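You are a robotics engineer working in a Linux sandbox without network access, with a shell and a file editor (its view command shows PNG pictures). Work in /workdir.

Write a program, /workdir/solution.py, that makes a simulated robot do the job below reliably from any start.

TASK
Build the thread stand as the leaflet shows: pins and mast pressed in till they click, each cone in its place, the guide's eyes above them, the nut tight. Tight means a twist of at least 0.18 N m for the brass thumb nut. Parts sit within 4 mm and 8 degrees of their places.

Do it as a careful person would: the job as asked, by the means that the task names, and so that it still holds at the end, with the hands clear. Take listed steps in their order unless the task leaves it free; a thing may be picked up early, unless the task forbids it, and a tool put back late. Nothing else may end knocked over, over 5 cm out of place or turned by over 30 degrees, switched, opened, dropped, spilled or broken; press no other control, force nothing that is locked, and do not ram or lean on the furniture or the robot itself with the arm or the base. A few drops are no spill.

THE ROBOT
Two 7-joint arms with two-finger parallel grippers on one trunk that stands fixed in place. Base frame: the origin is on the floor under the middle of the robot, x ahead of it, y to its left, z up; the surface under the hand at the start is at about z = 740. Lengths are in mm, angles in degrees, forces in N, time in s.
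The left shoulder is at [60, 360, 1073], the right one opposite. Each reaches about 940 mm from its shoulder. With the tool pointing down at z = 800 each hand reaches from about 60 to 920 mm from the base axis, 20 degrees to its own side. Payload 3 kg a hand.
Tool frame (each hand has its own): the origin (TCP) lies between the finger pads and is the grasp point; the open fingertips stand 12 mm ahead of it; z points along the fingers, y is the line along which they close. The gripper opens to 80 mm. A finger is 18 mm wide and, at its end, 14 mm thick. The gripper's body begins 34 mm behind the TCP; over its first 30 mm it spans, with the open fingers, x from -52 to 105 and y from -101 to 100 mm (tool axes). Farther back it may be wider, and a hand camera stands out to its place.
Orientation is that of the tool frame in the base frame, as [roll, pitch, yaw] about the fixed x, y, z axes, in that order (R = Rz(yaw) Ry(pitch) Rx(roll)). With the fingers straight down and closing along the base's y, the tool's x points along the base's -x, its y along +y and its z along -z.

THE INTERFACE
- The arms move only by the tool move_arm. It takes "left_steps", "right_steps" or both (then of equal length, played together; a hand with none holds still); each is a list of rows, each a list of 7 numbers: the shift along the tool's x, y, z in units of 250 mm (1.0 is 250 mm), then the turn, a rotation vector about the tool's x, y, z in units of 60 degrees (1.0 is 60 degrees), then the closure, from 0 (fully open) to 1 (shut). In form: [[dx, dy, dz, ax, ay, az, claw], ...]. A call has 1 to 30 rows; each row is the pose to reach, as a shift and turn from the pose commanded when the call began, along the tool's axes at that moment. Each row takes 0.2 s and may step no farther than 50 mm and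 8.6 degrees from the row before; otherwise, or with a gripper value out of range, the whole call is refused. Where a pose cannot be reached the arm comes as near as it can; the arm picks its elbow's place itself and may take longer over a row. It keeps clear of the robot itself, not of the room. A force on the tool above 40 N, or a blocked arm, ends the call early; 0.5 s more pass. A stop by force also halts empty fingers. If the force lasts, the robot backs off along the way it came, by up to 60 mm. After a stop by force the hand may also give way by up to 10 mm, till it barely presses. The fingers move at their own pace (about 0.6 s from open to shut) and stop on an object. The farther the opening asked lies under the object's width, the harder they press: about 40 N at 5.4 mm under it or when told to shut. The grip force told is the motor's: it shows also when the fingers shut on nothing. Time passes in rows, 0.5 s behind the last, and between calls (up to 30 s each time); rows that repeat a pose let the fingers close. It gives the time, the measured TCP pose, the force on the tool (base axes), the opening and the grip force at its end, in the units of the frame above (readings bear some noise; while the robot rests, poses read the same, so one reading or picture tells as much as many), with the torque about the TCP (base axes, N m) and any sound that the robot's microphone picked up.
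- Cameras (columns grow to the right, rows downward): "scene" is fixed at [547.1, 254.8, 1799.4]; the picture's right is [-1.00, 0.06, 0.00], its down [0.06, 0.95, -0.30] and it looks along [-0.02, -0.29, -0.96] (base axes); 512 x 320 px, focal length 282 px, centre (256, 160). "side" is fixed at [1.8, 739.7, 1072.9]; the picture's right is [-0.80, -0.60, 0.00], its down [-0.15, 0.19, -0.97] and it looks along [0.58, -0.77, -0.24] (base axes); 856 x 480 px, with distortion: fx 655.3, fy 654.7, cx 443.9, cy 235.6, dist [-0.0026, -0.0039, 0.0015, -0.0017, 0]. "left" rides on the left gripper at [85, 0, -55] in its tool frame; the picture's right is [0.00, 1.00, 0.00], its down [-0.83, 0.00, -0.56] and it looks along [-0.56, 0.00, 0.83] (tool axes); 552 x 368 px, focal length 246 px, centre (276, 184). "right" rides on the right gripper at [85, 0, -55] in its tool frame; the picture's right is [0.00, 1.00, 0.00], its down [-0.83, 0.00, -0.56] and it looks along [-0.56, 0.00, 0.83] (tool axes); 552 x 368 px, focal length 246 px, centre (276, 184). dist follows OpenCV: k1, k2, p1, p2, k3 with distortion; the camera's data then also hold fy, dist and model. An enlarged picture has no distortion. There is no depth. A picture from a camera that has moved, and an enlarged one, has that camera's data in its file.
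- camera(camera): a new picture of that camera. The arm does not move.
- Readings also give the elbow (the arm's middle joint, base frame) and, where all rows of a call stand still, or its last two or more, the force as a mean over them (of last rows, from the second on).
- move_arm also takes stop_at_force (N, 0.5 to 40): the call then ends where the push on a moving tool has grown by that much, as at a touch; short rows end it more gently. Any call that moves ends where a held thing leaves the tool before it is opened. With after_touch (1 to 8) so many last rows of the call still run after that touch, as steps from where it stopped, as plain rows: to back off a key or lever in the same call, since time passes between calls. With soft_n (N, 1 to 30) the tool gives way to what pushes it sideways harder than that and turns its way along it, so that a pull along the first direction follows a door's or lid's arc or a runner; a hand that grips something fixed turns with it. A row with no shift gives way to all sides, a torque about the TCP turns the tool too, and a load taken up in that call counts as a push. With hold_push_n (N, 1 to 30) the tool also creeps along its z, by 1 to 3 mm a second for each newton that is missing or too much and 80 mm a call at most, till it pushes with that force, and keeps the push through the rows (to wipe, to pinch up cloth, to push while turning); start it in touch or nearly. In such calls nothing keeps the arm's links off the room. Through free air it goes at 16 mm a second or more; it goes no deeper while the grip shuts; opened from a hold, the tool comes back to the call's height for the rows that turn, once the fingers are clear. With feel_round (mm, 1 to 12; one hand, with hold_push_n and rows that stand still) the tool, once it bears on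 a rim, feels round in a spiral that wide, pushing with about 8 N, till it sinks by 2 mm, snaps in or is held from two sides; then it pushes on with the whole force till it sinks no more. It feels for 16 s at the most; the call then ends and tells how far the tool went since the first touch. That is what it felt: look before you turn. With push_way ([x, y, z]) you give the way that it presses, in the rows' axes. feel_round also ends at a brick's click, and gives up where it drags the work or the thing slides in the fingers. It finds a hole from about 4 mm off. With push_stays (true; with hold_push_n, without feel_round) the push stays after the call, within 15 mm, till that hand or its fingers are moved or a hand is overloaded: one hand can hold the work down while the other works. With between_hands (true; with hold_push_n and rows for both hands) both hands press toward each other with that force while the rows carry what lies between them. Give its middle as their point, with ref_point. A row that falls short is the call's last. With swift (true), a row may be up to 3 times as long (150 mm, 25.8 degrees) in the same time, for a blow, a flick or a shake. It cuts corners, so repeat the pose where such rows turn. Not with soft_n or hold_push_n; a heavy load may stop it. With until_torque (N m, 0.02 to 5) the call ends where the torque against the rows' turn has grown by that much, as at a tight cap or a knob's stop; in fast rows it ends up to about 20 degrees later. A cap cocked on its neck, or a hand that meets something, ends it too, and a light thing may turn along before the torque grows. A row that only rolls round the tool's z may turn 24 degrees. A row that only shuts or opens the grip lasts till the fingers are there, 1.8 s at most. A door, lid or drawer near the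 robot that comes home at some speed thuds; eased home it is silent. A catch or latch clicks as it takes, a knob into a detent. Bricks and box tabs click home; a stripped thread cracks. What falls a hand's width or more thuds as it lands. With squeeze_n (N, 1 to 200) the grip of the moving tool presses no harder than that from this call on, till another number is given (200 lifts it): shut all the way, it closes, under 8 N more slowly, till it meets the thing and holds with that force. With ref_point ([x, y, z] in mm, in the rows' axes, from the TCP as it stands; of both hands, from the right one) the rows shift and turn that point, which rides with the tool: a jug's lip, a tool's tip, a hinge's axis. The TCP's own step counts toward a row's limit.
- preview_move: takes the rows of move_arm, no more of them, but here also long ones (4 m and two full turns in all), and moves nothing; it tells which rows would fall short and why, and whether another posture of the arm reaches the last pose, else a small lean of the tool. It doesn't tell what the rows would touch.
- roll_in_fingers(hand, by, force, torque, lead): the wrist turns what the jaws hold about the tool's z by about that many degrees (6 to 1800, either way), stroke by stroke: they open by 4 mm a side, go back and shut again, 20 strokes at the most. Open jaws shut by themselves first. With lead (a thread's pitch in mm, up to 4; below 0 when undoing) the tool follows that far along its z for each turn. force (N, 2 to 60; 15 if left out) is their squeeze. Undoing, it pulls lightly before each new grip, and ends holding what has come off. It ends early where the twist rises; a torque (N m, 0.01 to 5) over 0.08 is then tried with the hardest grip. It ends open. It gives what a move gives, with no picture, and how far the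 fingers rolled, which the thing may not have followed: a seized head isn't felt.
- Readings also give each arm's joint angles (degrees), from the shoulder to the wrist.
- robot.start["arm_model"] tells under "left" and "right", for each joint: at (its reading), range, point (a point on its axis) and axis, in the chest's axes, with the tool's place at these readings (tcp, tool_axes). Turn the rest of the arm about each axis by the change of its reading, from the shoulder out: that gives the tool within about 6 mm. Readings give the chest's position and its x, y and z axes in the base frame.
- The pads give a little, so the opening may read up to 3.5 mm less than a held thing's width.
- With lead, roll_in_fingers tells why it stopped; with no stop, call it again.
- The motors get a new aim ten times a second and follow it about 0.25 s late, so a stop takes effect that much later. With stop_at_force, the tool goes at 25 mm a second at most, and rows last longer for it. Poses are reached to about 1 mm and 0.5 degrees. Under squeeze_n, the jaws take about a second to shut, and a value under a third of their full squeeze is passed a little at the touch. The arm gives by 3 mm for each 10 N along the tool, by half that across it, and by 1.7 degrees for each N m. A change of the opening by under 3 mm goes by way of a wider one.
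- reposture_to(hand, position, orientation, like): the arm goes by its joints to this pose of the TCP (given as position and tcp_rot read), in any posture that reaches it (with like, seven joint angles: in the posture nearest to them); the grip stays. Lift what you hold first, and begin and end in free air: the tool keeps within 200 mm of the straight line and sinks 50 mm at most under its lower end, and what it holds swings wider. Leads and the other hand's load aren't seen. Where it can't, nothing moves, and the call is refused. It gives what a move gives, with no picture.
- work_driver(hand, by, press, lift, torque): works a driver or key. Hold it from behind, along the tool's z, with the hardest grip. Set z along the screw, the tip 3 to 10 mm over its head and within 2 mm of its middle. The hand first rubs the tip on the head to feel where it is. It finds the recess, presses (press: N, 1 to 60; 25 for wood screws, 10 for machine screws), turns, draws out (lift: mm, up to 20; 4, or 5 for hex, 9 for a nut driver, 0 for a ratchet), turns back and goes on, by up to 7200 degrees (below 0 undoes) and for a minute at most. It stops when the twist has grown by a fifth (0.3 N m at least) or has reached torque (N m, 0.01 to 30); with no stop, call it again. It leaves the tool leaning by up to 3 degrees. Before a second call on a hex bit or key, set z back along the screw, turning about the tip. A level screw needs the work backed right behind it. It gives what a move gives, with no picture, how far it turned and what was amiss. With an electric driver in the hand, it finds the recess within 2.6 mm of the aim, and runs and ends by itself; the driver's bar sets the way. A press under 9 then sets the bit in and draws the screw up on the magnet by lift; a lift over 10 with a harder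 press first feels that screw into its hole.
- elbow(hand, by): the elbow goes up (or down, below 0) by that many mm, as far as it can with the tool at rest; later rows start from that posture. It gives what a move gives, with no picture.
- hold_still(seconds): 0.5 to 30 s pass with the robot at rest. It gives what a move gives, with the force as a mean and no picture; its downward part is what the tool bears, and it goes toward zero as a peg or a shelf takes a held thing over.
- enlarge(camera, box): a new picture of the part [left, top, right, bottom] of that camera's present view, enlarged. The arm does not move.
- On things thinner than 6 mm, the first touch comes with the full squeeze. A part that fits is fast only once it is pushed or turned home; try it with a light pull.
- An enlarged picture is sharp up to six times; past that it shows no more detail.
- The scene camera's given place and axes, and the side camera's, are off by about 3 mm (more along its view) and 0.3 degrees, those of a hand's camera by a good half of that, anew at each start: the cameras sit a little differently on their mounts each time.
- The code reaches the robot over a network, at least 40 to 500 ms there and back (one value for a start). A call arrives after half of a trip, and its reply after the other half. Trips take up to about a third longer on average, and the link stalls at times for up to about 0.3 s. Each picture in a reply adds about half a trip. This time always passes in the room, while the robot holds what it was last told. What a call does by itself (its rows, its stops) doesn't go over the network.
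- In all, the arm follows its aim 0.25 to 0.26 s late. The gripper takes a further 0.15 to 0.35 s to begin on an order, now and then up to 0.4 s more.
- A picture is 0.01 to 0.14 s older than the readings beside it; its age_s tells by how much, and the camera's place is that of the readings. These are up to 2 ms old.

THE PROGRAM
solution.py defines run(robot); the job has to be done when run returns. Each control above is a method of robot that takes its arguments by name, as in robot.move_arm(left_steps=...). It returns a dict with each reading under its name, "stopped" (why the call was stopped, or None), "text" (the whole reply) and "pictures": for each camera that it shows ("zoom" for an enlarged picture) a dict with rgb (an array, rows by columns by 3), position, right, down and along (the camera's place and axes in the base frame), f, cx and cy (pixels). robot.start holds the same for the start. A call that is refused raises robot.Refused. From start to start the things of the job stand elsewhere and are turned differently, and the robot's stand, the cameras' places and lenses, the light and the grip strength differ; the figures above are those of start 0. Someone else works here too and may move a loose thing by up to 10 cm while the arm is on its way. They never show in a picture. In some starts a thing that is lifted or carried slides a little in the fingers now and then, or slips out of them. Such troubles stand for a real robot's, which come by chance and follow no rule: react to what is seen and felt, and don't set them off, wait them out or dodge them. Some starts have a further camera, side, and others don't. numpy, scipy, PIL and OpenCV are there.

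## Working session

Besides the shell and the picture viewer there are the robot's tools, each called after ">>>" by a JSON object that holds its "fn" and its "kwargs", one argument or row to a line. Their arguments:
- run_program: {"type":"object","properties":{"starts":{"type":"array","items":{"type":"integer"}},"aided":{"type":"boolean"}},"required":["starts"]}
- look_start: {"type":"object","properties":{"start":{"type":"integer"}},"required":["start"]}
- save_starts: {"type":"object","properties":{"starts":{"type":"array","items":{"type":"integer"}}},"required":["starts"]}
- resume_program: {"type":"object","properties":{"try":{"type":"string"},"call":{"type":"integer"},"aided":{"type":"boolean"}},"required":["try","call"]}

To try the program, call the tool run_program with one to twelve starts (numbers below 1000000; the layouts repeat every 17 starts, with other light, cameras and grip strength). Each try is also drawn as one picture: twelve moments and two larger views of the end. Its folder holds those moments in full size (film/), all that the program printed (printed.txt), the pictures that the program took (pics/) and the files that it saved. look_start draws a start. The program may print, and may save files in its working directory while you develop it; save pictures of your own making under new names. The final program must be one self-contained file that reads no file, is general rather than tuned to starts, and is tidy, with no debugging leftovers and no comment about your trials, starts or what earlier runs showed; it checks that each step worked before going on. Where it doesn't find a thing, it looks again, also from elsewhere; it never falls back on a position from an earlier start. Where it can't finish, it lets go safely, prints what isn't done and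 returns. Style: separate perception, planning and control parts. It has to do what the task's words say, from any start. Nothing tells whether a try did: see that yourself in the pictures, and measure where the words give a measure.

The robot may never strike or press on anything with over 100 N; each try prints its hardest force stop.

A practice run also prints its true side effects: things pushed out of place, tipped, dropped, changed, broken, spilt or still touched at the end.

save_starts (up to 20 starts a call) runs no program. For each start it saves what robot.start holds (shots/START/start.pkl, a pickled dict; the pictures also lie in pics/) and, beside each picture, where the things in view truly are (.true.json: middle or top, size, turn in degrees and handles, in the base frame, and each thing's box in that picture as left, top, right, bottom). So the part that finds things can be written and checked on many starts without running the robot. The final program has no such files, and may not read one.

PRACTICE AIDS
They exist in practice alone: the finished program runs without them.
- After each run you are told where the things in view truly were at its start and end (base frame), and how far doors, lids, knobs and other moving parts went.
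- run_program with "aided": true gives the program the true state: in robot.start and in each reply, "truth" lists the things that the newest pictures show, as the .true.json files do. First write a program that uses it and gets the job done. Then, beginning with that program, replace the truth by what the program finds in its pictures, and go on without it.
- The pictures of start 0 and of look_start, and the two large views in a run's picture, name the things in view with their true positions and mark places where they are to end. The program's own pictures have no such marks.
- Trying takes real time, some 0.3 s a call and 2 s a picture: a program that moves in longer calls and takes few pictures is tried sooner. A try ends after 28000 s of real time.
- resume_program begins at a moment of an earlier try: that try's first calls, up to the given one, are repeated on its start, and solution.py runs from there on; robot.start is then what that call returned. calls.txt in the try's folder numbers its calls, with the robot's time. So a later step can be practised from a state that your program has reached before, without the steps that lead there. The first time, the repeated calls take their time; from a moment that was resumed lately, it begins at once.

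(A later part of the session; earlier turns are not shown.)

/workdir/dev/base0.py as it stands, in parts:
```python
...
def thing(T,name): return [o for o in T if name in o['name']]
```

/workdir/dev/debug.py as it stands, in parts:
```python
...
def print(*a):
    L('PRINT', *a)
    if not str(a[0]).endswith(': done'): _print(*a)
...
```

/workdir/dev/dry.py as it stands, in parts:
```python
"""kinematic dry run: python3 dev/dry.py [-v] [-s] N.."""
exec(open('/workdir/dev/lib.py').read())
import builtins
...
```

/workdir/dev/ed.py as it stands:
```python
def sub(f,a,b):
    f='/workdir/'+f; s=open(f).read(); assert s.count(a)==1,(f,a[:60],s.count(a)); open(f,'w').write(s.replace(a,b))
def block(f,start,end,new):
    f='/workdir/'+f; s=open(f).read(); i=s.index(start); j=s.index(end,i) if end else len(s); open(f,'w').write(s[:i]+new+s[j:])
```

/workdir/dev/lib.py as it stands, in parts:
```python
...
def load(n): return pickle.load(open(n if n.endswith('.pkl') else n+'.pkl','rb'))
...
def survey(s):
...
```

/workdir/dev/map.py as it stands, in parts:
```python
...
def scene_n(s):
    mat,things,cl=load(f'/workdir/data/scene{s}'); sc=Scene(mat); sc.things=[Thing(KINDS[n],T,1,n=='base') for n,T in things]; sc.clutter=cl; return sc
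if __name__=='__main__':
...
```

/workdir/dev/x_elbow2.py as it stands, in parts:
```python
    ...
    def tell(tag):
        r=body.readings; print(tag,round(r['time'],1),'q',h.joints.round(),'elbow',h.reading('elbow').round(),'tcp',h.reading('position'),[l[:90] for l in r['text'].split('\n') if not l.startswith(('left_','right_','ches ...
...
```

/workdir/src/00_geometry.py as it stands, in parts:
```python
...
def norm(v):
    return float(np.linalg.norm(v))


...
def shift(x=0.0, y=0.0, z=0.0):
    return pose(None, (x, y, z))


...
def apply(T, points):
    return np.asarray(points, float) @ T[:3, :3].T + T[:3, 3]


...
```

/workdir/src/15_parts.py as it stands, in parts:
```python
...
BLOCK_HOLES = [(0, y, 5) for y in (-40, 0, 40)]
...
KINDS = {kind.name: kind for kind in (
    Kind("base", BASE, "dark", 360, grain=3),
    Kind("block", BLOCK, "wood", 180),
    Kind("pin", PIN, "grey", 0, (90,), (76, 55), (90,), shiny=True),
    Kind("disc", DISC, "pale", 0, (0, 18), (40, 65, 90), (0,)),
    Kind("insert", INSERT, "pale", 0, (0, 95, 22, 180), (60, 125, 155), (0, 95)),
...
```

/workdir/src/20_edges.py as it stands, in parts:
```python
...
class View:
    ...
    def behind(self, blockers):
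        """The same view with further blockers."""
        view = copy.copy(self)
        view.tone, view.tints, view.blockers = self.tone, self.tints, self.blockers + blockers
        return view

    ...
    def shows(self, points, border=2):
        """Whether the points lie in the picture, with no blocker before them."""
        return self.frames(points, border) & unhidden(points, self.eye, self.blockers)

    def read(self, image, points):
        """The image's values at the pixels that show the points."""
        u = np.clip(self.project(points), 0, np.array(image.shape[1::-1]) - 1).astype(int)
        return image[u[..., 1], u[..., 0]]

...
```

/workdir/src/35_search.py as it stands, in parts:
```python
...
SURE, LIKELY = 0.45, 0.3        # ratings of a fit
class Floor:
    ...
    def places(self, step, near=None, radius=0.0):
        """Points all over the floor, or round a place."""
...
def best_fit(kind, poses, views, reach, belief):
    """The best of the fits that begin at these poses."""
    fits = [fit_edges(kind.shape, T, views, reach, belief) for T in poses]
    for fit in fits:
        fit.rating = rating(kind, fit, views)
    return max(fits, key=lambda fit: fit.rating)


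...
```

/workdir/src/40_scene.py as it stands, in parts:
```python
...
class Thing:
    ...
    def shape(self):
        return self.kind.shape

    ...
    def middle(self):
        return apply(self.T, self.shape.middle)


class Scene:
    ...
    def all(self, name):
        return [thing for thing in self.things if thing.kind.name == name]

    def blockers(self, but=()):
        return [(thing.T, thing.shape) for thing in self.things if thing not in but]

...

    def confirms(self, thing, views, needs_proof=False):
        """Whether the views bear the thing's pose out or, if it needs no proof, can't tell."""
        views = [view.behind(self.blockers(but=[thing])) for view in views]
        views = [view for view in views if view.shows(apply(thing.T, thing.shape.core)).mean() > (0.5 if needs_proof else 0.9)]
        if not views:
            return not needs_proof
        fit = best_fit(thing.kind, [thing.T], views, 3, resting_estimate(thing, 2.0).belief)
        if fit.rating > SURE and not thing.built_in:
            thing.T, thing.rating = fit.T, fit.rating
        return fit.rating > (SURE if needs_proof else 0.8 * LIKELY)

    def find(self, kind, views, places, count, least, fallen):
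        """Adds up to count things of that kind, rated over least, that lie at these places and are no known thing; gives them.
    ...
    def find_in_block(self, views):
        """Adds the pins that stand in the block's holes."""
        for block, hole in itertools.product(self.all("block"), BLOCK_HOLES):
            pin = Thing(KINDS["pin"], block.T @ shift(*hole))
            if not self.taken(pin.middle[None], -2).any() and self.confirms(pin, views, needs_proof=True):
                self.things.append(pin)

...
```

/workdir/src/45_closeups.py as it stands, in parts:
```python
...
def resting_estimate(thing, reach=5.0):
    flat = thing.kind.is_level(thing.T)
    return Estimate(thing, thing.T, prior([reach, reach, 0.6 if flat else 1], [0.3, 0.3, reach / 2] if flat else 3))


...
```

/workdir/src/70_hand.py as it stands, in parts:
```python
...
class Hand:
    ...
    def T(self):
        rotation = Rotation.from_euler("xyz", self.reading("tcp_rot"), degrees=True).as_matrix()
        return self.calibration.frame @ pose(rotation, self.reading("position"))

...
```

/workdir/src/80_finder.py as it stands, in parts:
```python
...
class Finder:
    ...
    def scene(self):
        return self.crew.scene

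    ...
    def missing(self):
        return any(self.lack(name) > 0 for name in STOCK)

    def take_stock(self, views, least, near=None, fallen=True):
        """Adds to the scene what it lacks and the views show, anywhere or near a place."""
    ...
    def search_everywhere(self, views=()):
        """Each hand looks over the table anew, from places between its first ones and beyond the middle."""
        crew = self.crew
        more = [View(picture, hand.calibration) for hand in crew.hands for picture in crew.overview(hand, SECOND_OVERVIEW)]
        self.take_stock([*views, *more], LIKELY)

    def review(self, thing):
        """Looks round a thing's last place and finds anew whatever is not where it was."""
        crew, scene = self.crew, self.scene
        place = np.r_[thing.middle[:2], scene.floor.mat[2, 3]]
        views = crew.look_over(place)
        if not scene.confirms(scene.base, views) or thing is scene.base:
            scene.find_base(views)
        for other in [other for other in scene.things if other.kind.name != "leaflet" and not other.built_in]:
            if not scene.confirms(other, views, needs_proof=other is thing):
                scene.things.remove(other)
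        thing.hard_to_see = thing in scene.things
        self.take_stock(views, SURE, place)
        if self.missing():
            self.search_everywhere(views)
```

```bash
cd /workdir; export OMP_NUM_THREADS=1 OPENBLAS_NUM_THREADS=1; cat > /tmp/pb.py <<'E'
exec(open('/workdir/dev/lib.py').read())
for s in map(int,sys.argv[1:]):
    V,floor,truth,d=survey(s); sc=Scene(floor.mat)
    old=load(f'/workdir/data/scene{s}')
    b=sc.find(KINDS['block'],V,floor.places(4.0*KINDS['block'].grain),1,LIKELY,False)[0]
    out=[]
    for hole in BLOCK_HOLES:
        pin=Thing(KINDS['pin'],b.T@shift(*hole))
        vs=[v.behind(sc.blockers()) for v in V]
        vs=[v for v in vs if v.shows(apply(pin.T,pin.shape.core)).mean()>0.5]
        fit=best_fit(pin.kind,[pin.T],vs,3,resting_estimate(pin,2.0).belief) if vs else None
        o=min((o for o in truth if 'pin' in o['name']),key=lambda o:norm(pin.middle-o['centre']))
        out.append(f"{len(vs)}v r{fit.rating:.2f} sc{fit.score:.2f} seen{fit.seen:.2f} e{norm(pin.middle-o['centre']):.1f} t{o['tilt']}" if fit else 'noview')
        if fit and fit.rating>SURE: sc.things.append(pin)
    print(s,out,flush=True)
E
python3 /tmp/pb.py 3 4 8 12 11; cat src/45_closeups.py src/15_parts.py; cat /tmp/s1 /tmp/s2 | grep -E "^(13|14|15|16|5|6|10) "
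```

```text
3 ['2v r0.75 sc0.75 seen0.69 e0.2 t0', '1v r0.43 sc0.52 seen0.74 e0.3 t0', '1v r0.45 sc0.55 seen0.74 e0.4 t0']
4 ['2v r0.67 sc0.69 seen0.60 e1.1 t0', '1v r0.35 sc0.42 seen0.74 e1.1 t0', '1v r0.39 sc0.48 seen0.74 e1.1 t0']
8 ['3v r0.75 sc0.75 seen0.64 e1.2 t0', '2v r0.64 sc0.67 seen0.61 e0.8 t0', '1v r0.43 sc0.52 seen0.74 e1.1 t0']
12 ['1v r0.44 sc0.53 seen0.73 e1.0 t0', '1v r0.49 sc0.59 seen0.74 e0.5 t0', '1v r0.51 sc0.62 seen0.73 e0.9 t0']
11 ['2v r0.69 sc0.73 seen0.58 e0.7 t0', '1v r0.46 sc0.56 seen0.74 e0.7 t0', '1v r0.47 sc0.57 seen0.74 e0.7 t0']


# ======================================================================================
# Perception: close looks at things whose place is nearly known
# ======================================================================================


@dataclass
class Estimate:
    thing: Thing
    T: np.ndarray
    belief: np.ndarray      # information matrix of a shift and a turn about the shape's middle
    others: tuple = ()      # further poses that it may have
    rating: float = 0.0     # of the view that bears it out best
    seen: float = 0.0


def loosened(belief, shift_sigma, turn_sigma=0.05):
    return np.linalg.inv(np.linalg.inv(belief) + np.linalg.inv(prior(shift_sigma, turn_sigma)))


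def resting_estimate(thing, reach=5.0):
    flat = thing.kind.is_level(thing.T)
    return Estimate(thing, thing.T, prior([reach, reach, 0.6 if flat else 1], [0.3, 0.3, reach / 2] if flat else 3))


def post_estimate(thing):
    """A pin or the mast stands in its hole, where it may lean a little."""
    lean = np.degrees(2.5 / (2 * thing.shape.middle[2]))
    upright = aligned(thing.T, Z)
    others = [upright] + [upright @ turn(apply(turn(Z, angle), X), 1.3 * lean) for angle in range(0, 360, 60)]
    return Estimate(thing, thing.T, prior(0.9, [lean, lean, 1], lever=thing.T[:3, 3] - thing.middle), others)


def held_estimate(thing, tool, held):
    """A part in the fingers may have slid along them or turned between them."""
    swings = np.degrees([-7, 0, 7] / np.float64(max(thing.shape.radius, 20)))
    others = [tool @ shift(x, 0, z) @ turn(Y, a) @ held for x in (-8, 0, 8) for z in (-8, 0, 8) for a in swings]
    belief = prior([4, 0.5, 4], [1.5, 5, 1.5], tool, tool[:3, 3] - apply(tool @ held, thing.shape.middle))
    return Estimate(thing, tool @ held, belief, others)


def seated_estimate(thing, depth):
    """A part that was let go may have been caught above its seat."""
    return Estimate(thing, thing.T, prior([2, 2, 3], 3), [raised(thing.T, height) for height in np.arange(6, depth + 6, 6)])


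def fit_view(estimate, view):
    kind, belief = estimate.thing.kind, loosened(estimate.belief, view.doubt)
    fit = best_fit(kind, [estimate.T], [view], 4, belief)
    if estimate.others and fit.seen > 0.05 and fit.score < 0.62:
        other = best_fit(kind, estimate.others, [view], 4 if len(estimate.others) > 7 else 2, belief)
        if other.rating > 1.1 * fit.rating + 0.02:
            return other
    return fit


def measure(estimates, views, scene):
    """The estimates, improved by the views.

    Each view may be shifted as a whole, as far as it is in doubt, so that it counts mainly for
    how the things lie to each other.
    """
    fits = [[fit_view(e, view.behind(scene.blockers(but=[e.thing]))) for view in views] for e in estimates]
    first, size = 6 * len(estimates), 6 * len(estimates) + 3 * len(views)
    known = np.diag(np.r_[np.zeros(first), np.repeat([view.doubt ** -2 for view in views], 3)])
    terms = []
    for i, estimate in enumerate(estimates):
        known[6 * i:6 * i + 6, 6 * i:6 * i + 6] = estimate.belief
        for k, fit in enumerate(fits[i]):
            A = np.eye(6, size, 6 * i) + np.vstack([np.eye(3, size, first + 3 * k), np.zeros((3, size))])
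            terms.append((A, 0.3 * fit.firmness * np.clip(5 * fit.rating - 0.8, 0, 1), difference(fit.T, estimate.T, estimate.thing.shape)))
    weights = np.ones(len(terms))
    for _ in range(4):
        spread = np.linalg.inv(known + sum(w * A.T @ H @ A for w, (A, H, _) in zip(weights, terms)))
        steps = spread @ sum(w * A.T @ H @ d for w, (A, H, d) in zip(weights, terms))
        weights = [1 / (1 + (d - A @ steps) @ H @ (d - A @ steps) / 20) for A, H, d in terms]
    return [Estimate(e.thing, nudged(e.T, steps[i:i + 6], apply(e.T, e.thing.shape.middle)), loosened(np.linalg.inv(spread[i:i + 6, i:i + 6]), 0.4),
                     rating=max(fit.rating for fit in own), seen=max(fit.seen for fit in own))
            for i, e, own in zip(range(0, first, 6), estimates, fits)]


# ======================================================================================
# The parts. Each has its origin in the middle of its underside and z up, as when built in.
# ======================================================================================


def turned(profile, rings, step=3.0):
    """A round shape from (z, radius) corners; rings are the (z, radius) of its circular edges."""
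    solids = [Frustum(z0, z1, r0, r1) for (z0, r0), (z1, r1) in zip(profile, profile[1:]) if z1 > z0]
    lines = [ring(z, r, count=max(12, int(2 * np.pi * r / step))) for z, r in rings]
    return Shape(solids, lines, [s for s in solids if s.z1 - s.z0 > 1.5 * step], step)


def box_edges(box, step, upright_step):
    (x0, y0, z0), (x1, y1, z1) = box.low, box.high
    return [rectangle((x0, x1), (y0, y1), z, step) for z in (z0, z1)] + [
        segment((x, y, z0), (x, y, z1), upright_step) for x in (x0, x1) for y in (y0, y1)]


def square(half, z, step, y=0.0):
    return rectangle((-half, half), (y - half, y + half), z, step)


MAT_SIZE, MAT_THICKNESS, MAT_GRID = np.array([370.0, 720.0]), 9.0, 10.0
MAT = Shape([Box((-185, 185), (-360, 360), (-MAT_THICKNESS, 0))], [rectangle((-185, 185), (-360, 360), 0, 12)])

BOSSES = [(-80, -22), (0, -22), (80, -22)]      # left to right, with the mast behind
SOCKET, PLATE_TOP = (0, 42), 18.0
BASE = Shape(
    [Box((-125, 125), (-48.5, 48.5), (0, 18)), Box((-111, 111), (-62.5, 62.5), (0, 18)), Box((-13, 13), (29, 55), (18, 42.5))]
    + [Frustum(0, 18, 14, centre=(x, y)) for x in (-111, 111) for y in (-48.5, 48.5)]
    + [Frustum(18, 29, 12, centre=c) for c in BOSSES],
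    [rectangle((-125, 125), (-62.5, 62.5), z, 8, corner=14) for z in (0, 17.5)]
    + [ring(z, r, c, n) for c in BOSSES for z, r, n in ((30, 11.8, 24), (30, 5.1, 16), (29, 4.1, 12))]
    + [square(half, z, 3, 42) for half, z in ((12.8, 44), (7.7, 44), (6.2, 42.5))])

PIN = turned([(0, 4), (92, 4), (97, 3.5), (100, 2.3)], [(0, 3.8), (92, 4), (100, 2.2)], 1.5)
PAST_PIN = [turned([(z, 4), (z + 22, 4)], [], 1.5) for z in (-30, 108)]     # where a pin's edges must not run on
DISC = turned([(0, 28), (8, 28)], [(0, 28), (8, 27.8), (8, 4.8), (0, 4.8)], 4.0)
INSERT = turned([(0, 15.3), (36, 12.4), (38, 10.5)], [(0.3, 15.2), (38, 10.7), (38, 4.6), (0, 4.6)])
CONE = turned([(0, 21.5), (10, 21.2), (10, 24), (13, 28), (89, 19.8), (92, 16), (92, 10.5), (102, 9.6)],
              [(0, 21.5), (0, 18.5), (12.5, 27.8), (89.5, 19.5), (102, 9.6), (102, 6.7)], 4.0)
NUT = turned([(0, 6.5), (5, 6.5), (5, 14), (14, 14)], [(0, 6.5), (0, 3.1), (5, 13.8), (14, 13.6), (14, 3.1)], 2.5)

_STUD = Frustum(270, 281, 2.9)
MAST = Shape([Box((-6, 6), (-6, 6), (1.5, 260)), Box((-4, 4), (-4, 4), (260, 269)), _STUD],
             box_edges(Box((-6, 6), (-6, 6), (1.5, 260)), 2, 12) + box_edges(Box((-4, 4), (-4, 4), (260, 269)), 2, 2)
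             + [ring(282, 2.2, count=12)], [_STUD], 1.5)

EYES = [(x, -64) for x in (-80, 0, 80)]
GUIDE = Shape(
    [Box((-11, 11), (-11, 11), (0, 10)), Box((-7, 7), (-56, -11), (0, 10)), Box((-95, 95), (-72, -56), (0, 10))],
    [line for z in (0, 10) for line in (
        rectangle((-95, 95), (-72, -56), z, 6), square(11, z, 3), square(4.6, z, 2),
        segment((-7, -56, z), (-7, -11, z), 5), segment((7, -56, z), (7, -11, z), 5),
        *(ring(z, r, c, 12) for c in EYES for r in (5.8, 3.5)))])

_BLOCK = Box((-20, 20), (-60, 60), (0, 30))
BLOCK = Shape([_BLOCK], box_edges(_BLOCK, 5, 5))
BLOCK_HOLES = [(0, y, 5) for y in (-40, 0, 40)]
CRADLE_HEIGHT = 14.0


# The leaflet is a board that stands on its lower edge, along x, and leans back toward y.
_LEAN = raised(turn(X, -29), 4)


def on_leaflet(*spots):
    return apply(_LEAN, [(x, 0, up) for x, up in spots])


LEAFLET = Shape([Leaning(Box((-210, 210), (0, 8), (-2, 305)), _LEAN)], [segment(*on_leaflet(a, b), 5) for a, b in (
    [((-210, -2), (210, -2)), ((125, 46), (196, 46)), ((125, 82), (196, 82))]
    + [((x, 7), (x, 140)) for x in (-121, -40, 41, 121)] + [((x, 46), (x, 82)) for x in (125, 196)])])
LEAFLET_INK = on_leaflet((-194, 124), (-112, 128), (-33, 124), (-185, 22), (-163, 19), (-140, 17), (-105, 22), (-82, 19), (-58, 17),
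                         (-30, 30), (-5, 26), (20, 20), (50, 40), (75, 34), (105, 31), (58, 58), (97, 50),
                         (131, 75), (147, 75), (175, 75), (190, 75), (150, 53), (172, 53))
LEAFLET_PAPER = on_leaflet((-185, 80), (-140, 80), (-100, 72), (-55, 70), (-20, 55), (20, 60), (20, 90), (-20, 95), (55, 90), (112, 78),
                           (60, 18), (100, 14), (135, 32), (160, 32), (185, 32), (135, 96), (160, 96), (185, 96))

CAMERA = pose(np.array([[0, 1, 0], [-0.8267, 0, -0.5626], [-0.5626, 0, 0.8267]]).T, (85, 0, -55))
FINGERTIP = 12.5
PALM = Shape([Box((-18, 18), (-101, 101), (-46, -34)), Box((-28, 28), (-101, 101), (-105, -46)), Box((-52, -28), (-24, 24), (-81, -45)),
              Box((81, 105), (-14, 14), (-80, -52)), Box((28, 84), (-14, 14), (-96, -70)), Frustum(-260, -105, 50)])


@cache
def fingers(opening):
    half = opening / 2
    return Shape([Box((-x, x), sorted((side * (half + y0), side * (half + y1))), zs)
                  for side in (-1, 1) for x, y0, y1, zs in ((9, 0, 15, (-5, FINGERTIP)), (10.5, 7, 26, (-34, -5)))])


@dataclass(frozen=True, eq=False)
class Kind:
    name: str
    shape: Shape
    tint: str
    symmetry: float     # the turn round its z after which it looks the same; 0 if it is round
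    tilts: tuple = (0,)     # how far it may lean when loose
    falls: tuple = ()   # how far else it may lean after a fall
    rests: tuple = ()   # the tilts at which it may be left on the mat, the handiest first
    grain: int = 1      # how coarsely it may be searched for
    shiny: bool = False

    def is_level(self, T):
        """Whether the part at that pose stands or lies level."""
        return np.abs(T[2, :3] if self.symmetry else T[2, 2]).max() > 0.9995 or self.shape is PIN and abs(T[2, 2]) < 0.03


KINDS = {kind.name: kind for kind in (
    Kind("base", BASE, "dark", 360, grain=3),
    Kind("block", BLOCK, "wood", 180),
    Kind("pin", PIN, "grey", 0, (90,), (76, 55), (90,), shiny=True),
    Kind("disc", DISC, "pale", 0, (0, 18), (40, 65, 90), (0,)),
    Kind("insert", INSERT, "pale", 0, (0, 95, 22, 180), (60, 125, 155), (0, 95)),
    *(Kind(f"{colour} cone", CONE, colour, 0, (0, 96, 52, 20, 74), (118,), (0, 96)) for colour in ("red", "yellow", "blue")),
    Kind("mast", MAST, "pale", 90, (90,), (85, 76, 62), (90,), grain=2, shiny=True),
    Kind("guide", GUIDE, "dark", 360, (0,), (10, 30, 60), (0,), grain=2),
    Kind("nut", NUT, "yellow", 0, (0, 45, 180, 20, 90), (68, 115, 140, 160), (0, 90)),
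    Kind("leaflet", LEAFLET, "pale", 360))}
```

```bash
cd /workdir; export OMP_NUM_THREADS=1 OPENBLAS_NUM_THREADS=1; cat > /tmp/e.py <<'E'
exec(open('/workdir/dev/ed.py').read())
f='src/40_scene.py'
sub(f,'''    def confirms(self, thing, views, needs_proof=False):
        """Whether the views bear the thing's pose out or, if it needs no proof, can't tell."""''','''    def confirms(self, thing, views, proof=None):
        """Whether the views bear the thing's pose out, with the rating asked as proof; with none asked, also if they can't tell."""''')
sub(f,"(0.5 if needs_proof else 0.9)","(0.5 if proof else 0.9)")
sub(f,"return not needs_proof","return not proof")
sub(f,"return fit.rating > (SURE if needs_proof else 0.8 * LIKELY)","return fit.rating > (proof or 0.8 * LIKELY)")
sub(f,"self.confirms(pin, views, needs_proof=True)","self.confirms(pin, views, 0.8 * LIKELY)")
f='src/80_finder.py'
sub(f,"scene.confirms(other, views, needs_proof=other is thing)","scene.confirms(other, views, SURE if other is thing else None)")
sub(f,'''        thing.hard_to_see = thing in scene.things
        self.take_stock(views, SURE, place)
        if self.missing():
            self.search_everywhere(views)
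''','''        self.take_stock(views, SURE, place)
        if self.missing():
            self.search_everywhere(views)
        for other in scene.all(thing.kind.name):
            other.hard_to_see |= norm(other.middle[:2] - place[:2]) < 3
''')
E
python3 /tmp/e.py; sleep 200; cat /tmp/s1 /tmp/s2 | grep -E "^(13|14|15|16|5|6|10) "; cat src/50_arm.py src/55_room.py
```

```text
13 12 105+1s 286/286MB leaf 1.00 h-92 | base 0.61 | bloc 0.73 | red  0.70 | yell 0.65 | blue 0.63 | mast 0.70 | guid 0.70 | disc 0.84,0.63,0.49 E6 | inse 0.64,0.63,0.62 | nut 0.71 | pin 0.74,0.70 MISSING 4536
14 12 61+0s 286/286MB leaf 1.00 h-100 | base 0.66 | bloc 0.78 | red  0.71 | yell 0.70 | blue 0.66 | mast 0.67 | guid 0.74 | disc 0.85,0.65,0.60 | inse 0.68,0.68,0.64 | nut 0.76 | pin 0.77,0.56,0.51 4215
15 12 64+0s 286/286MB leaf 1.00 h-84 | base 0.66 | bloc 0.84 | red  0.72 | yell 0.72 | blue 0.70 | mast 0.64 | guid 0.77 | disc 0.82,0.68,0.67 | inse 0.74,0.67,0.54 | nut 0.66 | pin 0.72,0.74,0.64 5012
5 12 65+0s 289/289MB leaf 1.00 h-86 | base 0.65 | bloc 0.73 | red  0.70 | yell 0.74 | blue 0.61 | mast 0.65 | guid 0.75 | disc 0.80,0.65,0.64 | inse 0.76,0.73,0.69 | nut 0.71 | pin 0.76,0.77,0.68 4935
6 12 106+0s 290/290MB leaf 1.00 h-95 | base 0.61 | bloc 0.68 | red  0.72 | yell 0.69 | blue 0.69 | mast 0.57 E21 T180 | guid 0.73 | disc 0.69,0.65,0.61 | inse 0.72,0.70,0.61 | nut 0.71 | pin 0.69 MISSING 4590
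10 12 58+0s 290/290MB leaf  MISSING | base 0.63 | bloc 0.72 | red  0.71 | yell 0.71 | blue 0.64 | mast 0.75 | guid 0.68 | disc 0.72,0.66,0.36 E170 | inse 0.67,0.66,0.56 | nut 0.67 T3 | pin 0.58,0.63,0.50 2204


# ======================================================================================
# Planning: what the arms reach
# ======================================================================================

FULL_OPENING = 80.0
DOWN = np.diag([-1.0, 1.0, -1.0, 1.0])      # fingers down, camera toward the robot


class Arm:
    """The joints of one arm. All methods work on many postures at once."""

    def __init__(self, model, chest):
        self.rest = np.array(model["at"], float)
        self.low, self.high = np.array(model["range"], float).T
        self.points = apply(chest, model["point"])
        self.axes = unit(model["axis"]) @ chest[:3, :3].T
        self.tool = chest @ pose(np.array(model["tool_axes"]).T, model["tcp"])
        self.roll_sign = float(np.sign(self.axes[6] @ self.tool[:3, 2]))
        self.forearm_sign = float(np.sign(self.axes[4] @ (self.points[3] - self.points[5])))
        self.inward_sign = -float(np.sign(self.axes[5, 1] * self.points[0, 1]))
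        self.elbow_limit = -np.inf      # the least y that the elbow should have
        self.skews = [np.cross(np.eye(3), axis) for axis in self.axes]

    def forward(self, q):
        """Tool poses, joint axes and joint places."""
        R, t = np.tile(np.eye(3), (len(q), 1, 1)), np.zeros((len(q), 3))
        axes, points = [], []
        for axis, point, K, angle in zip(self.axes, self.points, self.skews, np.radians(q - self.rest).T):
            axes.append(R @ axis)
            points.append(R @ point + t)
            R = R @ (np.eye(3) + np.sin(angle)[:, None, None] * K + (1 - np.cos(angle))[:, None, None] * (K @ K))
            t = points[-1] - R @ point
        T = np.tile(np.eye(4), (len(q), 1, 1))
        T[:, :3, :3], T[:, :3, 3] = R, t
        return T @ self.tool, np.stack(axes, 1), np.stack(points, 1)

    @staticmethod
    def _jacobian(T, axes, points):
        return np.concatenate([np.cross(axes, T[:, None, :3, 3] - points) / 300, axes], 2).transpose(0, 2, 1)

    def _wish(self, q, axes, points):
        """A change of the joints toward the rest, off their limits, and of the elbow away from the wall."""
        crowding = np.maximum(self.low + 25 - q, 0) - np.maximum(q - self.high + 25, 0)
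        inward = np.cross(axes, points[:, 3:4] - points)[..., 1] * (np.arange(7) < 3)
        too_far = np.maximum(self.elbow_limit - points[:, 3, 1:2], 0)
        return np.radians(0.25 * crowding + (self.rest - q) * [0.03, 0.03, 0.1, 0, 0.03, 0, 0]) + inward * too_far / 250 ** 2

    def approach(self, q, goals, rounds, steered=True):
        """Postures nearer to the goals. Unsteered, the joints turn as little as they can, as the robot's do."""
        for _ in range(rounds):
            T, axes, points = self.forward(q)
            J, wish = self._jacobian(T, axes, points), steered * self._wish(q, axes, points)[..., None]
            miss = np.c_[(goals - T)[:, :3, 3] / 300, np.cross(T[:, :3, :3], goals[:, :3, :3], axis=1).sum(2) / 2]
            gain = np.linalg.solve(J @ J.transpose(0, 2, 1) + 1e-3 * np.eye(6), miss[..., None] - J @ wish)
            step = np.degrees(wish + J.transpose(0, 2, 1) @ gain)[..., 0]
            q = np.clip(q + step / np.maximum(np.abs(step).max(1, keepdims=True) / 25, 1), self.low, self.high)
        return q

    def solve(self, goals):
        """The postures that are reached by moving from the rest to the goals, and the strain of each."""
        goals = np.asarray(goals)
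        lean, roll = lean_and_roll(self.tool, goals)
        both = np.concatenate([goals, goals])
        lean, roll = np.vstack([lean, lean]), np.r_[roll, roll - 360 * np.where(roll > 0, 1, -1)]
        q = np.tile(self.rest, (len(both), 1))
        for share in np.linspace(0.1, 1, 10):
            q = self.approach(q, part_way(self.tool, both, lean, roll, share), 2)
        q = self.approach(q, both, 6)
        strain = self.strain(q, both).reshape(2, -1)
        best, index = strain.argmin(0), np.arange(len(goals))
        return q.reshape(2, -1, 7)[best, index], strain[best, index]

    def follow(self, posture, poses, steered=True):
        """The postures on the way from this one through the poses."""
        postures = [posture[None]]
        for T in poses:
            postures.append(self.approach(postures[-1], T[None], 3, steered))
        return np.vstack(postures[1:])

    def strain(self, q, goals):
        """0 for an easy posture, 1 at the verge of what is sensible, more beyond."""
        T, axes, points = self.forward(q)
        off = np.linalg.norm((T - goals)[:, :3, 3], axis=1) + 100 * np.abs((T - goals)[:, :3, :3]).max((1, 2))
        margin = np.minimum(q - self.low, self.high - q).min(1)
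        agility = np.linalg.svd(self._jacobian(T, axes, points), compute_uv=False)[:, -1]
        return np.max([0 * off, (35 - margin) / 27, (0.35 - agility) / 0.2, np.where(off > 6, 2 + off / 100, 0)], 0)

    def elbows(self, q):
        return self.forward(q)[2][:, 3]

    def balls(self, q):
        """Middles and radii of balls that cover the wrist, the forearm, which bulges to its inner side, and the elbow."""
        _, axes, points = self.forward(q)
        back, aside, radii = np.array([(0, 0, 68), (0, 72, 64), (70, 76, 56), (140, 52, 60), (210, 12, 66), (285, 0, 68)], float).T
        forearm = points[:, 5:6] + self.forearm_sign * back[:, None] * axes[:, 4:5] + self.inward_sign * aside[:, None] * axes[:, 5:6]
        elbow = points[:, 3:4] + np.array([[-52], [52]]) * axes[:, 3:4]
        return np.concatenate([forearm, elbow], 1), np.r_[radii, 68, 68]


def lean_and_roll(start, goals):
    """For each goal, the turn (base axes) that brings the tool's z there, and the roll round it that is left."""
    axis = np.cross(start[:3, 2], goals[:, :3, 2])
    lean = unit(axis) * np.degrees(np.arctan2(np.linalg.norm(axis, axis=1), goals[:, :3, 2] @ start[:3, 2]))[:, None]
    x = Rotation.from_rotvec(lean, degrees=True).apply(start[:3, 0])
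    return lean, np.degrees(np.arctan2(-(x * goals[:, :3, 1]).sum(1), (x * goals[:, :3, 0]).sum(1)))


def part_way(start, goals, lean, roll, share):
    """The poses that share of the way from start to the goals, leaning and rolling as given."""
    share = np.reshape(share, (-1, 1))
    leaned = Rotation.from_rotvec(lean * share, degrees=True).as_matrix()
    rolled = Rotation.from_rotvec(roll[:, None] * share * Z, degrees=True).as_matrix()
    T = np.tile(np.eye(4), (len(leaned), 1, 1))
    T[:, :3, :3] = leaned @ start[:3, :3] @ rolled
    T[:, :3, 3] = start[:3, 3] + share * (goals[:, :3, 3] - start[:3, 3])
    return T


def line(start, goal, pace, roll_near=0.0):
    """Poses on the straight way to the goal, at most pace mm and 7.5 degrees apart.

    The tool rolls that way round which comes nearest to roll_near.
    """
    lean, roll = lean_and_roll(start, goal[None])
    roll = roll_near + wrap(roll - roll_near)
    count = int(np.ceil(max(norm((goal - start)[:3, 3]) / pace, (norm(lean) + abs(roll[0])) / 7.5, 1)))
    return list(part_way(start, goal[None], lean, roll, np.arange(1, count + 1) / count))


# ======================================================================================
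# Planning: keeping clear of things
# ======================================================================================

FAR = 40.0                      # clearances are not told apart beyond this
ZONE = np.array([560.0, 630.0])     # how far behind and beside the mat's middle the room is free


class Room:
    """What a hand has to keep clear of: points of things, the floor and the walls."""

    def __init__(self, floor, clouds):
        self.floor = floor
        self.points = np.vstack([np.full((1, 3), 1e5), *clouds]).astype(np.float32)
        self.tree, self.squares = cKDTree(self.points), (self.points ** 2).sum(1)

    @classmethod
    def of(cls, scene, but=(), more=()):
        clouds = [apply(thing.T, thing.shape.points) for thing in scene.things if thing not in but]
        return cls(scene.floor, [scene.clutter, *clouds, *more])

    def to_things(self, shape, poses):
        """The least distance from the shape to any thing, for each pose."""
        low, high = shape.points.min(0) - FAR, shape.points.max(0) + FAR
        distances = np.full(len(poses), FAR)
        for i, T in enumerate(poses):
            middle = apply(T, shape.middle).astype(np.float32)
            near = self.points[self.squares - self.points @ (2 * middle) < (shape.radius + FAR) ** 2 - middle @ middle]
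            near = (near - T[:3, 3]) @ T[:3, :3]
            x, y, z = ((near > low) & (near < high)).T
            near = near[x & y & z]
            if len(near):
                distances[i] = min(shape.distance(near).min(), FAR)
        return distances

    def to_floor(self, shape, poses):
        """The least height of the shape above the floor, or its distance to a wall, for each pose."""
        poses = np.asarray(poses)
        points = shape.corners @ poses[:, :3, :3].transpose(0, 2, 1) + poses[:, None, :3, 3]
        return np.minimum(points[..., 2] - self.floor.height(points, 2.0), self._to_walls(points)).min(1)

    def _to_walls(self, points):
        x, y, _ = np.moveaxis(points - self.floor.mat[:3, 3], -1, 0)
        return np.minimum(ZONE[0] - x, ZONE[1] + y)

    def to_links(self, arm, postures):
        """The least distance from the forearm to any thing, for each posture."""
        middles, radii = arm.balls(postures)
        return (self.tree.query(middles, distance_upper_bound=150)[0] - radii).min(1)

    def to_arm(self, arm, postures):
        """The least distance from the forearm to any thing, the table or a wall, for each posture."""
        middles, radii = arm.balls(postures)
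        bounds = np.minimum(self._to_walls(middles) + 10, middles[..., 2] - TABLE_HEIGHT) - radii
        return np.minimum(self.to_links(arm, postures), bounds.min(1))

    def to_hand(self, poses, opening):
        return np.minimum(self.to_things(PALM, poses) - 2, self.to_things(fingers(round(opening)), poses))

    def to_all(self, arm, posture, T):
        """The least distance of the open hand and its forearm to anything."""
        return min(self.to_hand([T], FULL_OPENING)[0], self.to_floor(PALM, [T])[0], self.to_floor(fingers(FULL_OPENING), [T])[0],
                   self.to_arm(arm, posture[None])[0] + 10)


def arm_cloud(arm, posture, tool, opening):
    """Points on a hand and its forearm."""
    middles, radii = arm.balls(posture[None])
    ball = unit(Box((-1, 1), (-1, 1), (-1, 1)).surface(0.35))
    return np.vstack([apply(tool, PALM.points), apply(tool, fingers(round(opening)).points), *(m + r * ball for m, r in zip(middles[0], radii))])


def parking(side, floor):
    """Where the hand of that side (1 is left) waits, out of the other's way."""
    return shift(380, max(side * 540, floor.mat[1, 3] - ZONE[1] + 130), 1120) @ DOWN


@dataclass
class Load:
    thing: Thing
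    held: np.ndarray        # its pose in the tool frame
    width: float


@dataclass
class Route:
    clearance: float = -np.inf      # the least on the way; less is entered for awkward postures
    poses: list = ()
    postures: np.ndarray = None


def route(arm, posture, start, goal, room, opening, load=None, margin=22.0, lowest=880.0):
    """A route up from the start, across at the lowest free height, and down to the goal; with the margin if any has that."""
    (final,), (least_strain,) = arm.solve([goal])

    def clearances(poses):
        shapes = [(PALM, poses), (fingers(round(opening)), poses)] + ([(load.thing.shape, [T @ load.held for T in poses])] if load else [])
        return np.min([np.minimum(room.to_things(*s), room.to_floor(*s)) for s in shapes], 0)

    def crossings(a, b, first):
        """Poses from a to b, with rough postures where the arm is not just to follow them."""
        straight = line(a, b, 45, arm.roll_sign * (final[6] - posture[6]))
        yield straight, None
        last = arm.approach(final[None], b[None], 8)[0]
        steps = np.linspace(first, last, 2 + max(len(straight), int(np.abs(last - first).max() / 7.5)))[1:]
        by_joints = [*arm.forward(steps[:-1])[0], b]
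        yield [pose(T[:3, :3], p) for T, p in zip(by_joints, np.linspace(a[:3, 3], b[:3, 3], len(steps) + 1)[1:])], steps
        yield by_joints, steps
        for x in (-110, -10):
            bow = np.sin(np.linspace(0, np.pi, len(straight) + 1)[1:]) * (room.floor.mat[0, 3] + x - (a[0, 3] + b[0, 3]) / 2)
            yield [shift(offset) @ T for offset, T in zip(bow, straight)], None

    def ease(poses, postures):
        """What is left of the margin for the arm's links and joints."""
        strains = arm.strain(postures, np.array(poses))
        if strains.max() >= 2 or np.abs(np.diff(postures, axis=0)).max() > 40:
            return -np.inf
        return min(room.to_arm(arm, postures).min() + 10, margin - 20 * (strains.max() - 1.3),
                   margin - 40 * (strains[-1] - max(least_strain + 0.1, 0.95)), margin + 3 - np.abs(postures[-1] - final).max() / 15)

    allowed = np.minimum(clearances([start, goal]) - 3, margin)
    best = Route()
    for height in np.arange(max(min(start[2, 3], goal[2, 3]), lowest), 1290, 35):
        a, b = (at_height(T, max(height, T[2, 3])) for T in (start, goal))
        up, down = line(start, a, 40), line(b, goal, 40)
        shortfall = min((clearances(up) - allowed[0]).min(), (clearances(down) - allowed[1]).min(), 0)
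        rising = arm.follow(posture, up)
        for across, rough in crossings(a, b, rising[-1]):
            clearance = min(clearances(across).min(), margin + shortfall)
            if clearance > best.clearance + 0.5:
                crossing = arm.follow(rising[-1], across) if rough is None else arm.approach(rough, np.array(across), 5)
                poses, postures = up + across + down, np.vstack([rising, crossing, arm.follow(crossing[-1], down)])
                new = [True] + [sum(gap(A, B)) > 0.01 for A, B in zip(poses, poses[1:])]
                found = Route(min(clearance, ease(poses, postures)), list(itertools.compress(poses, new)), postures[new])
                best = max(best, found, key=lambda route: route.clearance)
            if best.clearance > margin - 1:
                return best
    return best


def looking_at(target, azimuth, slant, distance, off_axis=0.0):
    """The tool pose whose camera sees the target along that azimuth and slant from the vertical.

    The target shows by off_axis from the picture's middle toward the fingers.
    """
    T = turn(Z, azimuth) @ DOWN @ turn(Y, 34.2 - slant + off_axis)
    way = apply(turn(Z, azimuth), [np.sin(np.radians(slant)), 0, -np.cos(np.radians(slant))])
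    T[:3, 3] = target - distance * way - T[:3, :3] @ CAMERA[:3, 3]
    return T


def station(arm, room, target, azimuth, slant, distance):
    """A free pose within reach from which the camera looks at the target about that way, or None."""
    changes = sorted(((more, turned, share) for more in (0, 7, 14, 21, -10) for turned in (0, 20, -20, 40, -40) for share in (1, 0.88, 1.15)),
                     key=lambda c: abs(c[0]) + abs(c[1]) / 2 + 70 * abs(c[2] - 1))
    poses = [looking_at(target, azimuth + turned, slant + more, distance * share) for more, turned, share in changes]
    postures, strains = arm.solve(poses)
    return next((T for T, posture, strain in zip(poses, postures, strains) if strain < 0.9 and room.to_all(arm, posture, T) > 25), None)


def in_picture(tool, point):
    """Whether the hand camera's picture shows the point, well inside and off the fingers' sides."""
    x, y, depth = apply(inverse(tool @ CAMERA), point)
    return abs(x) < (0.7 if y < 0.1 * depth else 0.25) * depth and -0.65 * depth < y < 0.5 * depth


def sight(eye, target, subjects, blockers, reach=30.0):
    """The least share, over the subjects, of their edges round the target that can be seen from the eye."""
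    shares = []
    for thing in subjects:
        points = apply(thing.T, thing.shape.edges(apply(inverse(thing.T), eye))[0])
        distances = np.linalg.norm(points - target, axis=1)
        points = points[distances < distances.min(initial=1e3) + reach]
        others = [b for b in blockers if b[1] is not thing.shape or b[0] is not thing.T]
        shares.append(unhidden(points, eye, others).sum() / (len(points) + 1))
    return 0.7 * min(shares) + 0.3 * np.mean(shares)


def viewpoints(arm, now, target, subjects, blockers, room, eyes, slants=(50, 65, 80)):
    """Tool poses from which a free hand sees the subjects at the target, the best first.

    It is better to look from another side than the eyes that have looked already.
    """
    poses = [now] + [looking_at(target, azimuth, slant, distance, 18 if slant > 40 else 5)
                     for azimuth in range(0, 360, 20) for slant in slants for distance in (300, 390, 480)]
    postures, strains = arm.solve(poses)
    rated = []
    for T, posture, strain in zip(poses, postures, strains):
        eye = (T @ CAMERA)[:3, 3]
        if strain > 0.9 or not in_picture(T, target) or norm(eye - target) > 500:
            continue
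        clear = room.to_all(arm, posture, T)
        if clear > 25:
            apart = min([np.sin(np.radians(angle_between(eye - target, other - target))) for other in eyes], default=1)
            effort = 0.3 * strain + (FAR - clear) / 100 + norm(eye - target) / 1500 + (0.12 + gap(T, now)[0] / 4000) * (T is not now)
            rated.append((effort - 1.5 * sight(eye, target, subjects, blockers) - 0.9 * apart, T))
    return [T for _, T in sorted(rated, key=lambda r: r[0])]
```

```bash
cd /workdir; export OMP_NUM_THREADS=1 OPENBLAS_NUM_THREADS=1; cat /tmp/s1 | grep -E "^16 "; cat src/20_edges.py | sed -n 1,239p
```

```text
# ======================================================================================
# Perception: pictures, and the fit of a model's edges to them
# ======================================================================================


@dataclass
class Calibration:
    """What a camera's pictures need to be corrected by."""
    mount: np.ndarray = field(default_factory=lambda: np.eye(4))    # on the camera's side
    frame: np.ndarray = field(default_factory=lambda: np.eye(4))    # on the base's side
    level: float = 100.0                                            # how bright the mat's green is


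class View:
    """A picture with its camera. blockers are (pose, shape) pairs that may hide things.

    doubt is how far the camera may be off, as the working hand reckons places.
    """

    def __init__(self, picture, calibration=Calibration(), blockers=(), doubt=0.25):
        axes = np.c_[picture["right"], picture["down"], picture["along"]]
        u, _, v = np.linalg.svd(axes)
        self.told = pose(u @ v, picture["position"])
        self.camera, self.level = calibration.frame @ self.told @ calibration.mount, calibration.level
        self.f, self.centre = float(picture["f"]), np.array([picture["cx"], picture["cy"]], float)
        self.rgb = np.asarray(picture["rgb"], np.uint8)
        self.blockers, self.doubt = list(blockers), doubt
        self._nearness = {}

    @cached_property
    def tints(self):
        """Masks of the pixels of each colour."""
        r, g, b = np.moveaxis(cv2.GaussianBlur(self.rgb.astype(np.float32), (0, 0), 1.0) + 2, -1, 0)
        r, b = r / g, b / g
        green = (r < 0.82) & (b < 0.97) & (b > 0.55)
        grey = (r > 0.84) & (r < 1.12) & (b > 0.78) & (b < 1.15)
        return {"green": green, "red": (r > 1.9) & (b < 0.55 * r), "blue": (b > 1.3) & (r < 0.9),
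                "yellow": (b < 0.52) & (r > 0.9) & (r < 1.7), "wood": (r > 1.1) & (r < 1.6) & (b > 0.45) & (b < 0.82),
                "grey": grey, "dark": grey & (g < 1.25 * self.level), "pale": grey & (g > 0.7 * self.level),
                "bright": ((r > 1.4) | (b < 0.55)) & (g > 15)}

    @cached_property
    def tone(self):
        """The picture as edges are looked for in it: evened in contrast, and without the mat's grid."""
        tone = np.sqrt(self.rgb.astype(np.float32) + 12)
        mat = cv2.erode(cv2.morphologyEx(self.tints["green"].astype(np.float32), cv2.MORPH_CLOSE, np.ones((3, 3))), np.ones((3, 3)))
        plain = cv2.GaussianBlur(tone * mat[..., None], (0, 0), 4) / (cv2.GaussianBlur(mat, (0, 0), 4)[..., None] + 1e-6)
        inside = np.clip(cv2.distanceTransform(mat.astype(np.uint8), cv2.DIST_L2, 3) / 3, 0, 1)[..., None]
        return cv2.GaussianBlur(tone + inside * (plain - tone), (0, 0), 0.7)

    def nearness(self, grain):
        """For each pixel and each of eight directions, how strong an edge runs that way close by, from 0 to 255."""
        if grain not in self._nearness:
            disc = cv2.getStructuringElement(cv2.MORPH_ELLIPSE, (4 * grain - 1,) * 2)
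            self._nearness[grain] = np.stack([cv2.GaussianBlur(cv2.dilate(layer, disc), (0, 0), 0.8 * grain) for layer in self._edge_layers()], -1)
        return self._nearness[grain]

    def _edge_layers(self):
        gx, gy = (cv2.Sobel(self.tone, cv2.CV_32F, *d) / 8 for d in ((1, 0), (0, 1)))
        xx, yy, xy = (cv2.GaussianBlur((a * b).sum(-1), (0, 0), 0.8) for a, b in ((gx, gx), (gy, gy), (gx, gy)))
        strength, across = np.maximum(np.sqrt(np.hypot(xx - yy, 2 * xy)) - 0.04, 0), np.arctan2(2 * xy, xx - yy)
        strength /= strength + 0.12
        return [(255 * strength * np.exp(4 * (-np.cos(across - k * np.pi / 4) - 1))).astype(np.uint8) for k in range(8)]

    def behind(self, blockers):
        """The same view with further blockers."""
        view = copy.copy(self)
        view.tone, view.tints, view.blockers = self.tone, self.tints, self.blockers + blockers
        return view

    @property
    def eye(self):
        return self.camera[:3, 3]

    def local(self, points):
        return (np.asarray(points, float) - self.eye) @ self.camera[:3, :3]

    def project(self, points):
        q = self.local(points)
        return self.centre + self.f * q[..., :2] / np.maximum(q[..., 2:], 1e-3)

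    def scale(self, point):
        """Pixels per mm at that point."""
        return self.f / max(self.local(point)[2], 1.0)

    def ray(self, pixels):
        q = (np.asarray(pixels, float) - self.centre) / self.f
        return unit(np.concatenate([q, np.ones_like(q[..., :1])], -1) @ self.camera[:3, :3].T)

    def at_height(self, pixels, z):
        d = self.ray(pixels)
        return self.eye + d * ((z - self.eye[2]) / np.minimum(d[..., 2:], -1e-3))

    def frames(self, points, border=2):
        u = self.project(points)
        return ((u > border) & (u < np.array(self.rgb.shape[1::-1]) - border)).all(-1)

    def shows(self, points, border=2):
        """Whether the points lie in the picture, with no blocker before them."""
        return self.frames(points, border) & unhidden(points, self.eye, self.blockers)

    def read(self, image, points):
        """The image's values at the pixels that show the points."""
        u = np.clip(self.project(points), 0, np.array(image.shape[1::-1]) - 1).astype(int)
        return image[u[..., 1], u[..., 0]]

    def pixels(self, places, points):
        """Rows and columns of the points, shifted to each of the places, and whether they lie in the picture."""
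        a, b = self.local(places).astype(np.float32), (points @ self.camera[:3, :3]).astype(np.float32)
        scale = np.float32(self.f) / np.maximum(a[:, 2:] + b[:, 2], 1)
        u, v = (((a[:, k:k + 1] + b[:, k]) * scale + np.float32(self.centre[k])).astype(np.int32) for k in (0, 1))
        inside = (u > 0) & (u < self.rgb.shape[1]) & (v > 0) & (v < self.rgb.shape[0])
        return v * inside, u * inside, inside

    def has(self, tint, points):
        return self.read(self.tints[tint], points)


def unhidden(points, eye, blockers):
    seen = np.ones(np.shape(points)[:-1], bool)
    for T, shape in blockers:
        middle, lines = apply(T, shape.middle) - eye, points - eye
        share = np.clip(lines @ middle / (lines * lines).sum(-1), 0, 1)
        close = seen & (np.linalg.norm(share[..., None] * lines - middle, axis=-1) < shape.radius)
        if close.any():
            back = inverse(T)
            seen[close] = ~shape.hides(apply(back, points[close]), apply(back, eye), skin=-0.3)
    return seen


def sample(image, pixels):
    """The image's values at these places; pixel i covers i to i + 1."""
    u = (np.asarray(pixels) - 0.5).astype(np.float32)
    flat = u.reshape(-1, 2)
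    count = len(flat)
    flat = np.vstack([flat, np.zeros((-count % 1024, 2), np.float32)]).reshape(-1, 1024, 2)
    values = cv2.remap(image, flat[..., 0], flat[..., 1], cv2.INTER_LINEAR, borderMode=cv2.BORDER_REPLICATE)
    return values.reshape(-1, *image.shape[2:])[:count].reshape(u.shape[:-1] + image.shape[2:])


class EdgeSearch:
    """The edges that a view shows across the model's edges, up to reach pixels away."""

    def __init__(self, shape, T, view, reach, pivot):
        points, ways = shape.edges(apply(inverse(T), view.eye))
        points, ways = apply(T, points), ways @ T[:3, :3].T
        self.expected = len(points)
        seen = view.shows(points)
        points, ways = points[seen], ways[seen]
        self.points, self.count, self.weights = points, len(points), np.zeros(0)
        if not self.count:
            return
        u = view.project(points)
        along = unit(view.project(points + 0.1 * ways) - u)
        self.weights = np.linalg.norm(np.cross(ways, unit(points - view.eye)), axis=1)
        across = np.c_[-along[:, 1], along[:, 0]]
        self.offsets = np.arange(-np.ceil(reach) - 2, np.ceil(reach) + 2.1, 1.0)
        line = u[:, None] + self.offsets[:, None] * across[:, None]
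        strips = [sample(view.tone, line + s * along[:, None]) for s in (-1.5, 0, 1.5)]
        steep = np.linalg.norm(np.gradient(sum(strips) / 3, axis=1), axis=-1)
        slant = np.linalg.norm(strips[2] - strips[0], axis=-1) / 3
        left, middle, right = steep[:, :-2], steep[:, 1:-1], steep[:, 2:]
        strength = np.maximum(middle - 1.2 * slant[:, 1:-1] - 0.04, 0) * ((middle > left) & (middle >= right))
        self.strength = strength / (strength + 0.15)
        self.places = self.offsets[1:-1] + np.clip((left - right) / (2 * np.minimum(left - 2 * middle + right, -1e-9)), -0.5, 0.5)
        q = view.local(points)
        inward = -(across * q[:, :2]).sum(1) / q[:, 2]
        g = (np.c_[across, inward] * (view.f / q[:, 2:])) @ view.camera[:3, :3].T
        self.jacobian = np.c_[g, np.cross(points - pivot, g)]

    def pull(self, step, blur):
        """Normal equations that draw the model, moved by step, to the edges near it."""
        miss = self.places - (self.jacobian @ step)[:, None]
        share = self.strength * np.exp(-0.5 * (miss / blur) ** 2)
        share /= share.sum(1, keepdims=True) + 0.15
        weighted = self.jacobian.T * self.weights * min(1.0, 25 / self.weights.sum()) / blur ** 2
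        return (weighted * share.sum(1)) @ self.jacobian, weighted @ (share * miss).sum(1)

    def support(self, blur):
        return (self.strength * np.exp(-0.5 * (self.places / blur) ** 2)).max(1)


@dataclass
class Fit:
    T: np.ndarray
    score: float            # share of the model's visible edges that the pictures bear out
    seen: float             # share of its edges that lie in the pictures, unhidden
    firmness: np.ndarray    # information matrix of a shift and a turn about the shape's middle
    rating: float = 0.0


def prior(shift_sigma, turn_sigma, axes=np.eye(3), lever=(0, 0, 0)):
    """An information matrix from standard deviations along and about these axes.

    The shift is that of the point which lies by lever off the shape's middle.
    """
    weights = 1 / np.r_[np.broadcast_to(shift_sigma, 3), np.radians(np.broadcast_to(turn_sigma, 3))] ** 2
    change = np.kron(np.eye(2), axes[:3, :3].T) @ at_lever(lever)
    return change.T @ np.diag(weights) @ change


def at_lever(lever):
    """The matrix that tells a shift and turn for a point that lies by lever off the pivot."""
    return np.block([[np.eye(3), np.cross(lever, np.eye(3))], [np.zeros((3, 3)), np.eye(3)]])


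def difference(T, T0, shape):
    """The step, about the shape's middle, that leads from T0 to T."""
    return np.r_[apply(T, shape.middle) - apply(T0, shape.middle), np.radians(turn_vector(T[:3, :3] @ T0[:3, :3].T))]


def fit_edges(shape, T0, views, reach, belief, finest=0.3):
    """The pose near T0 at which the shape's edges lie on those of the views.

    reach is how far off T0 may be; belief is the information matrix that holds it to T0.
    """
    scales = [v.scale(apply(T0, shape.middle)) for v in views]
    finest = max(finest, 0.8 / max(scales))
    rounds = int(np.ceil(np.log(max(reach / 2 / finest, 1)) / np.log(1.7)))
    T, firmness = T0, np.zeros((6, 6))
    for blur in [*np.geomspace(max(reach / 2, finest), finest, rounds + 1), finest]:
        pivot, blurs = apply(T, shape.middle), np.maximum(blur * np.array(scales), 0.8)
        searches = [(EdgeSearch(shape, T, v, 2.5 * b + 1, pivot), b) for v, b in zip(views, blurs)]
        if not any(s.count for s, _ in searches):
            return Fit(T0, 0.0, 0.0, firmness)
        step, off = np.zeros(6), difference(T, T0, shape)
        for _ in range(5):
            pulls = [s.pull(step, b) for s, b in searches if s.count]
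            firmness = sum(h for h, _ in pulls)
            step = step + np.linalg.solve(firmness + belief, sum(g for _, g in pulls) - belief @ (off + step))
        T = nudged(T, step, pivot)
    return Fit(T, *edge_score(shape, T, views), firmness)


def edge_score(shape, T, views):
    blurs = [max(1.2, 0.5 * v.scale(apply(T, shape.middle))) for v in views]
    searches = [EdgeSearch(shape, T, v, 2.5 * blur, T[:3, 3]) for v, blur in zip(views, blurs)]
    support = sum(s.support(blur) @ s.weights for s, blur in zip(searches, blurs) if s.count)
    return support / (sum(s.weights.sum() for s in searches) + 4), sum(s.count for s in searches) / max(sum(s.expected for s in searches), 1)
```

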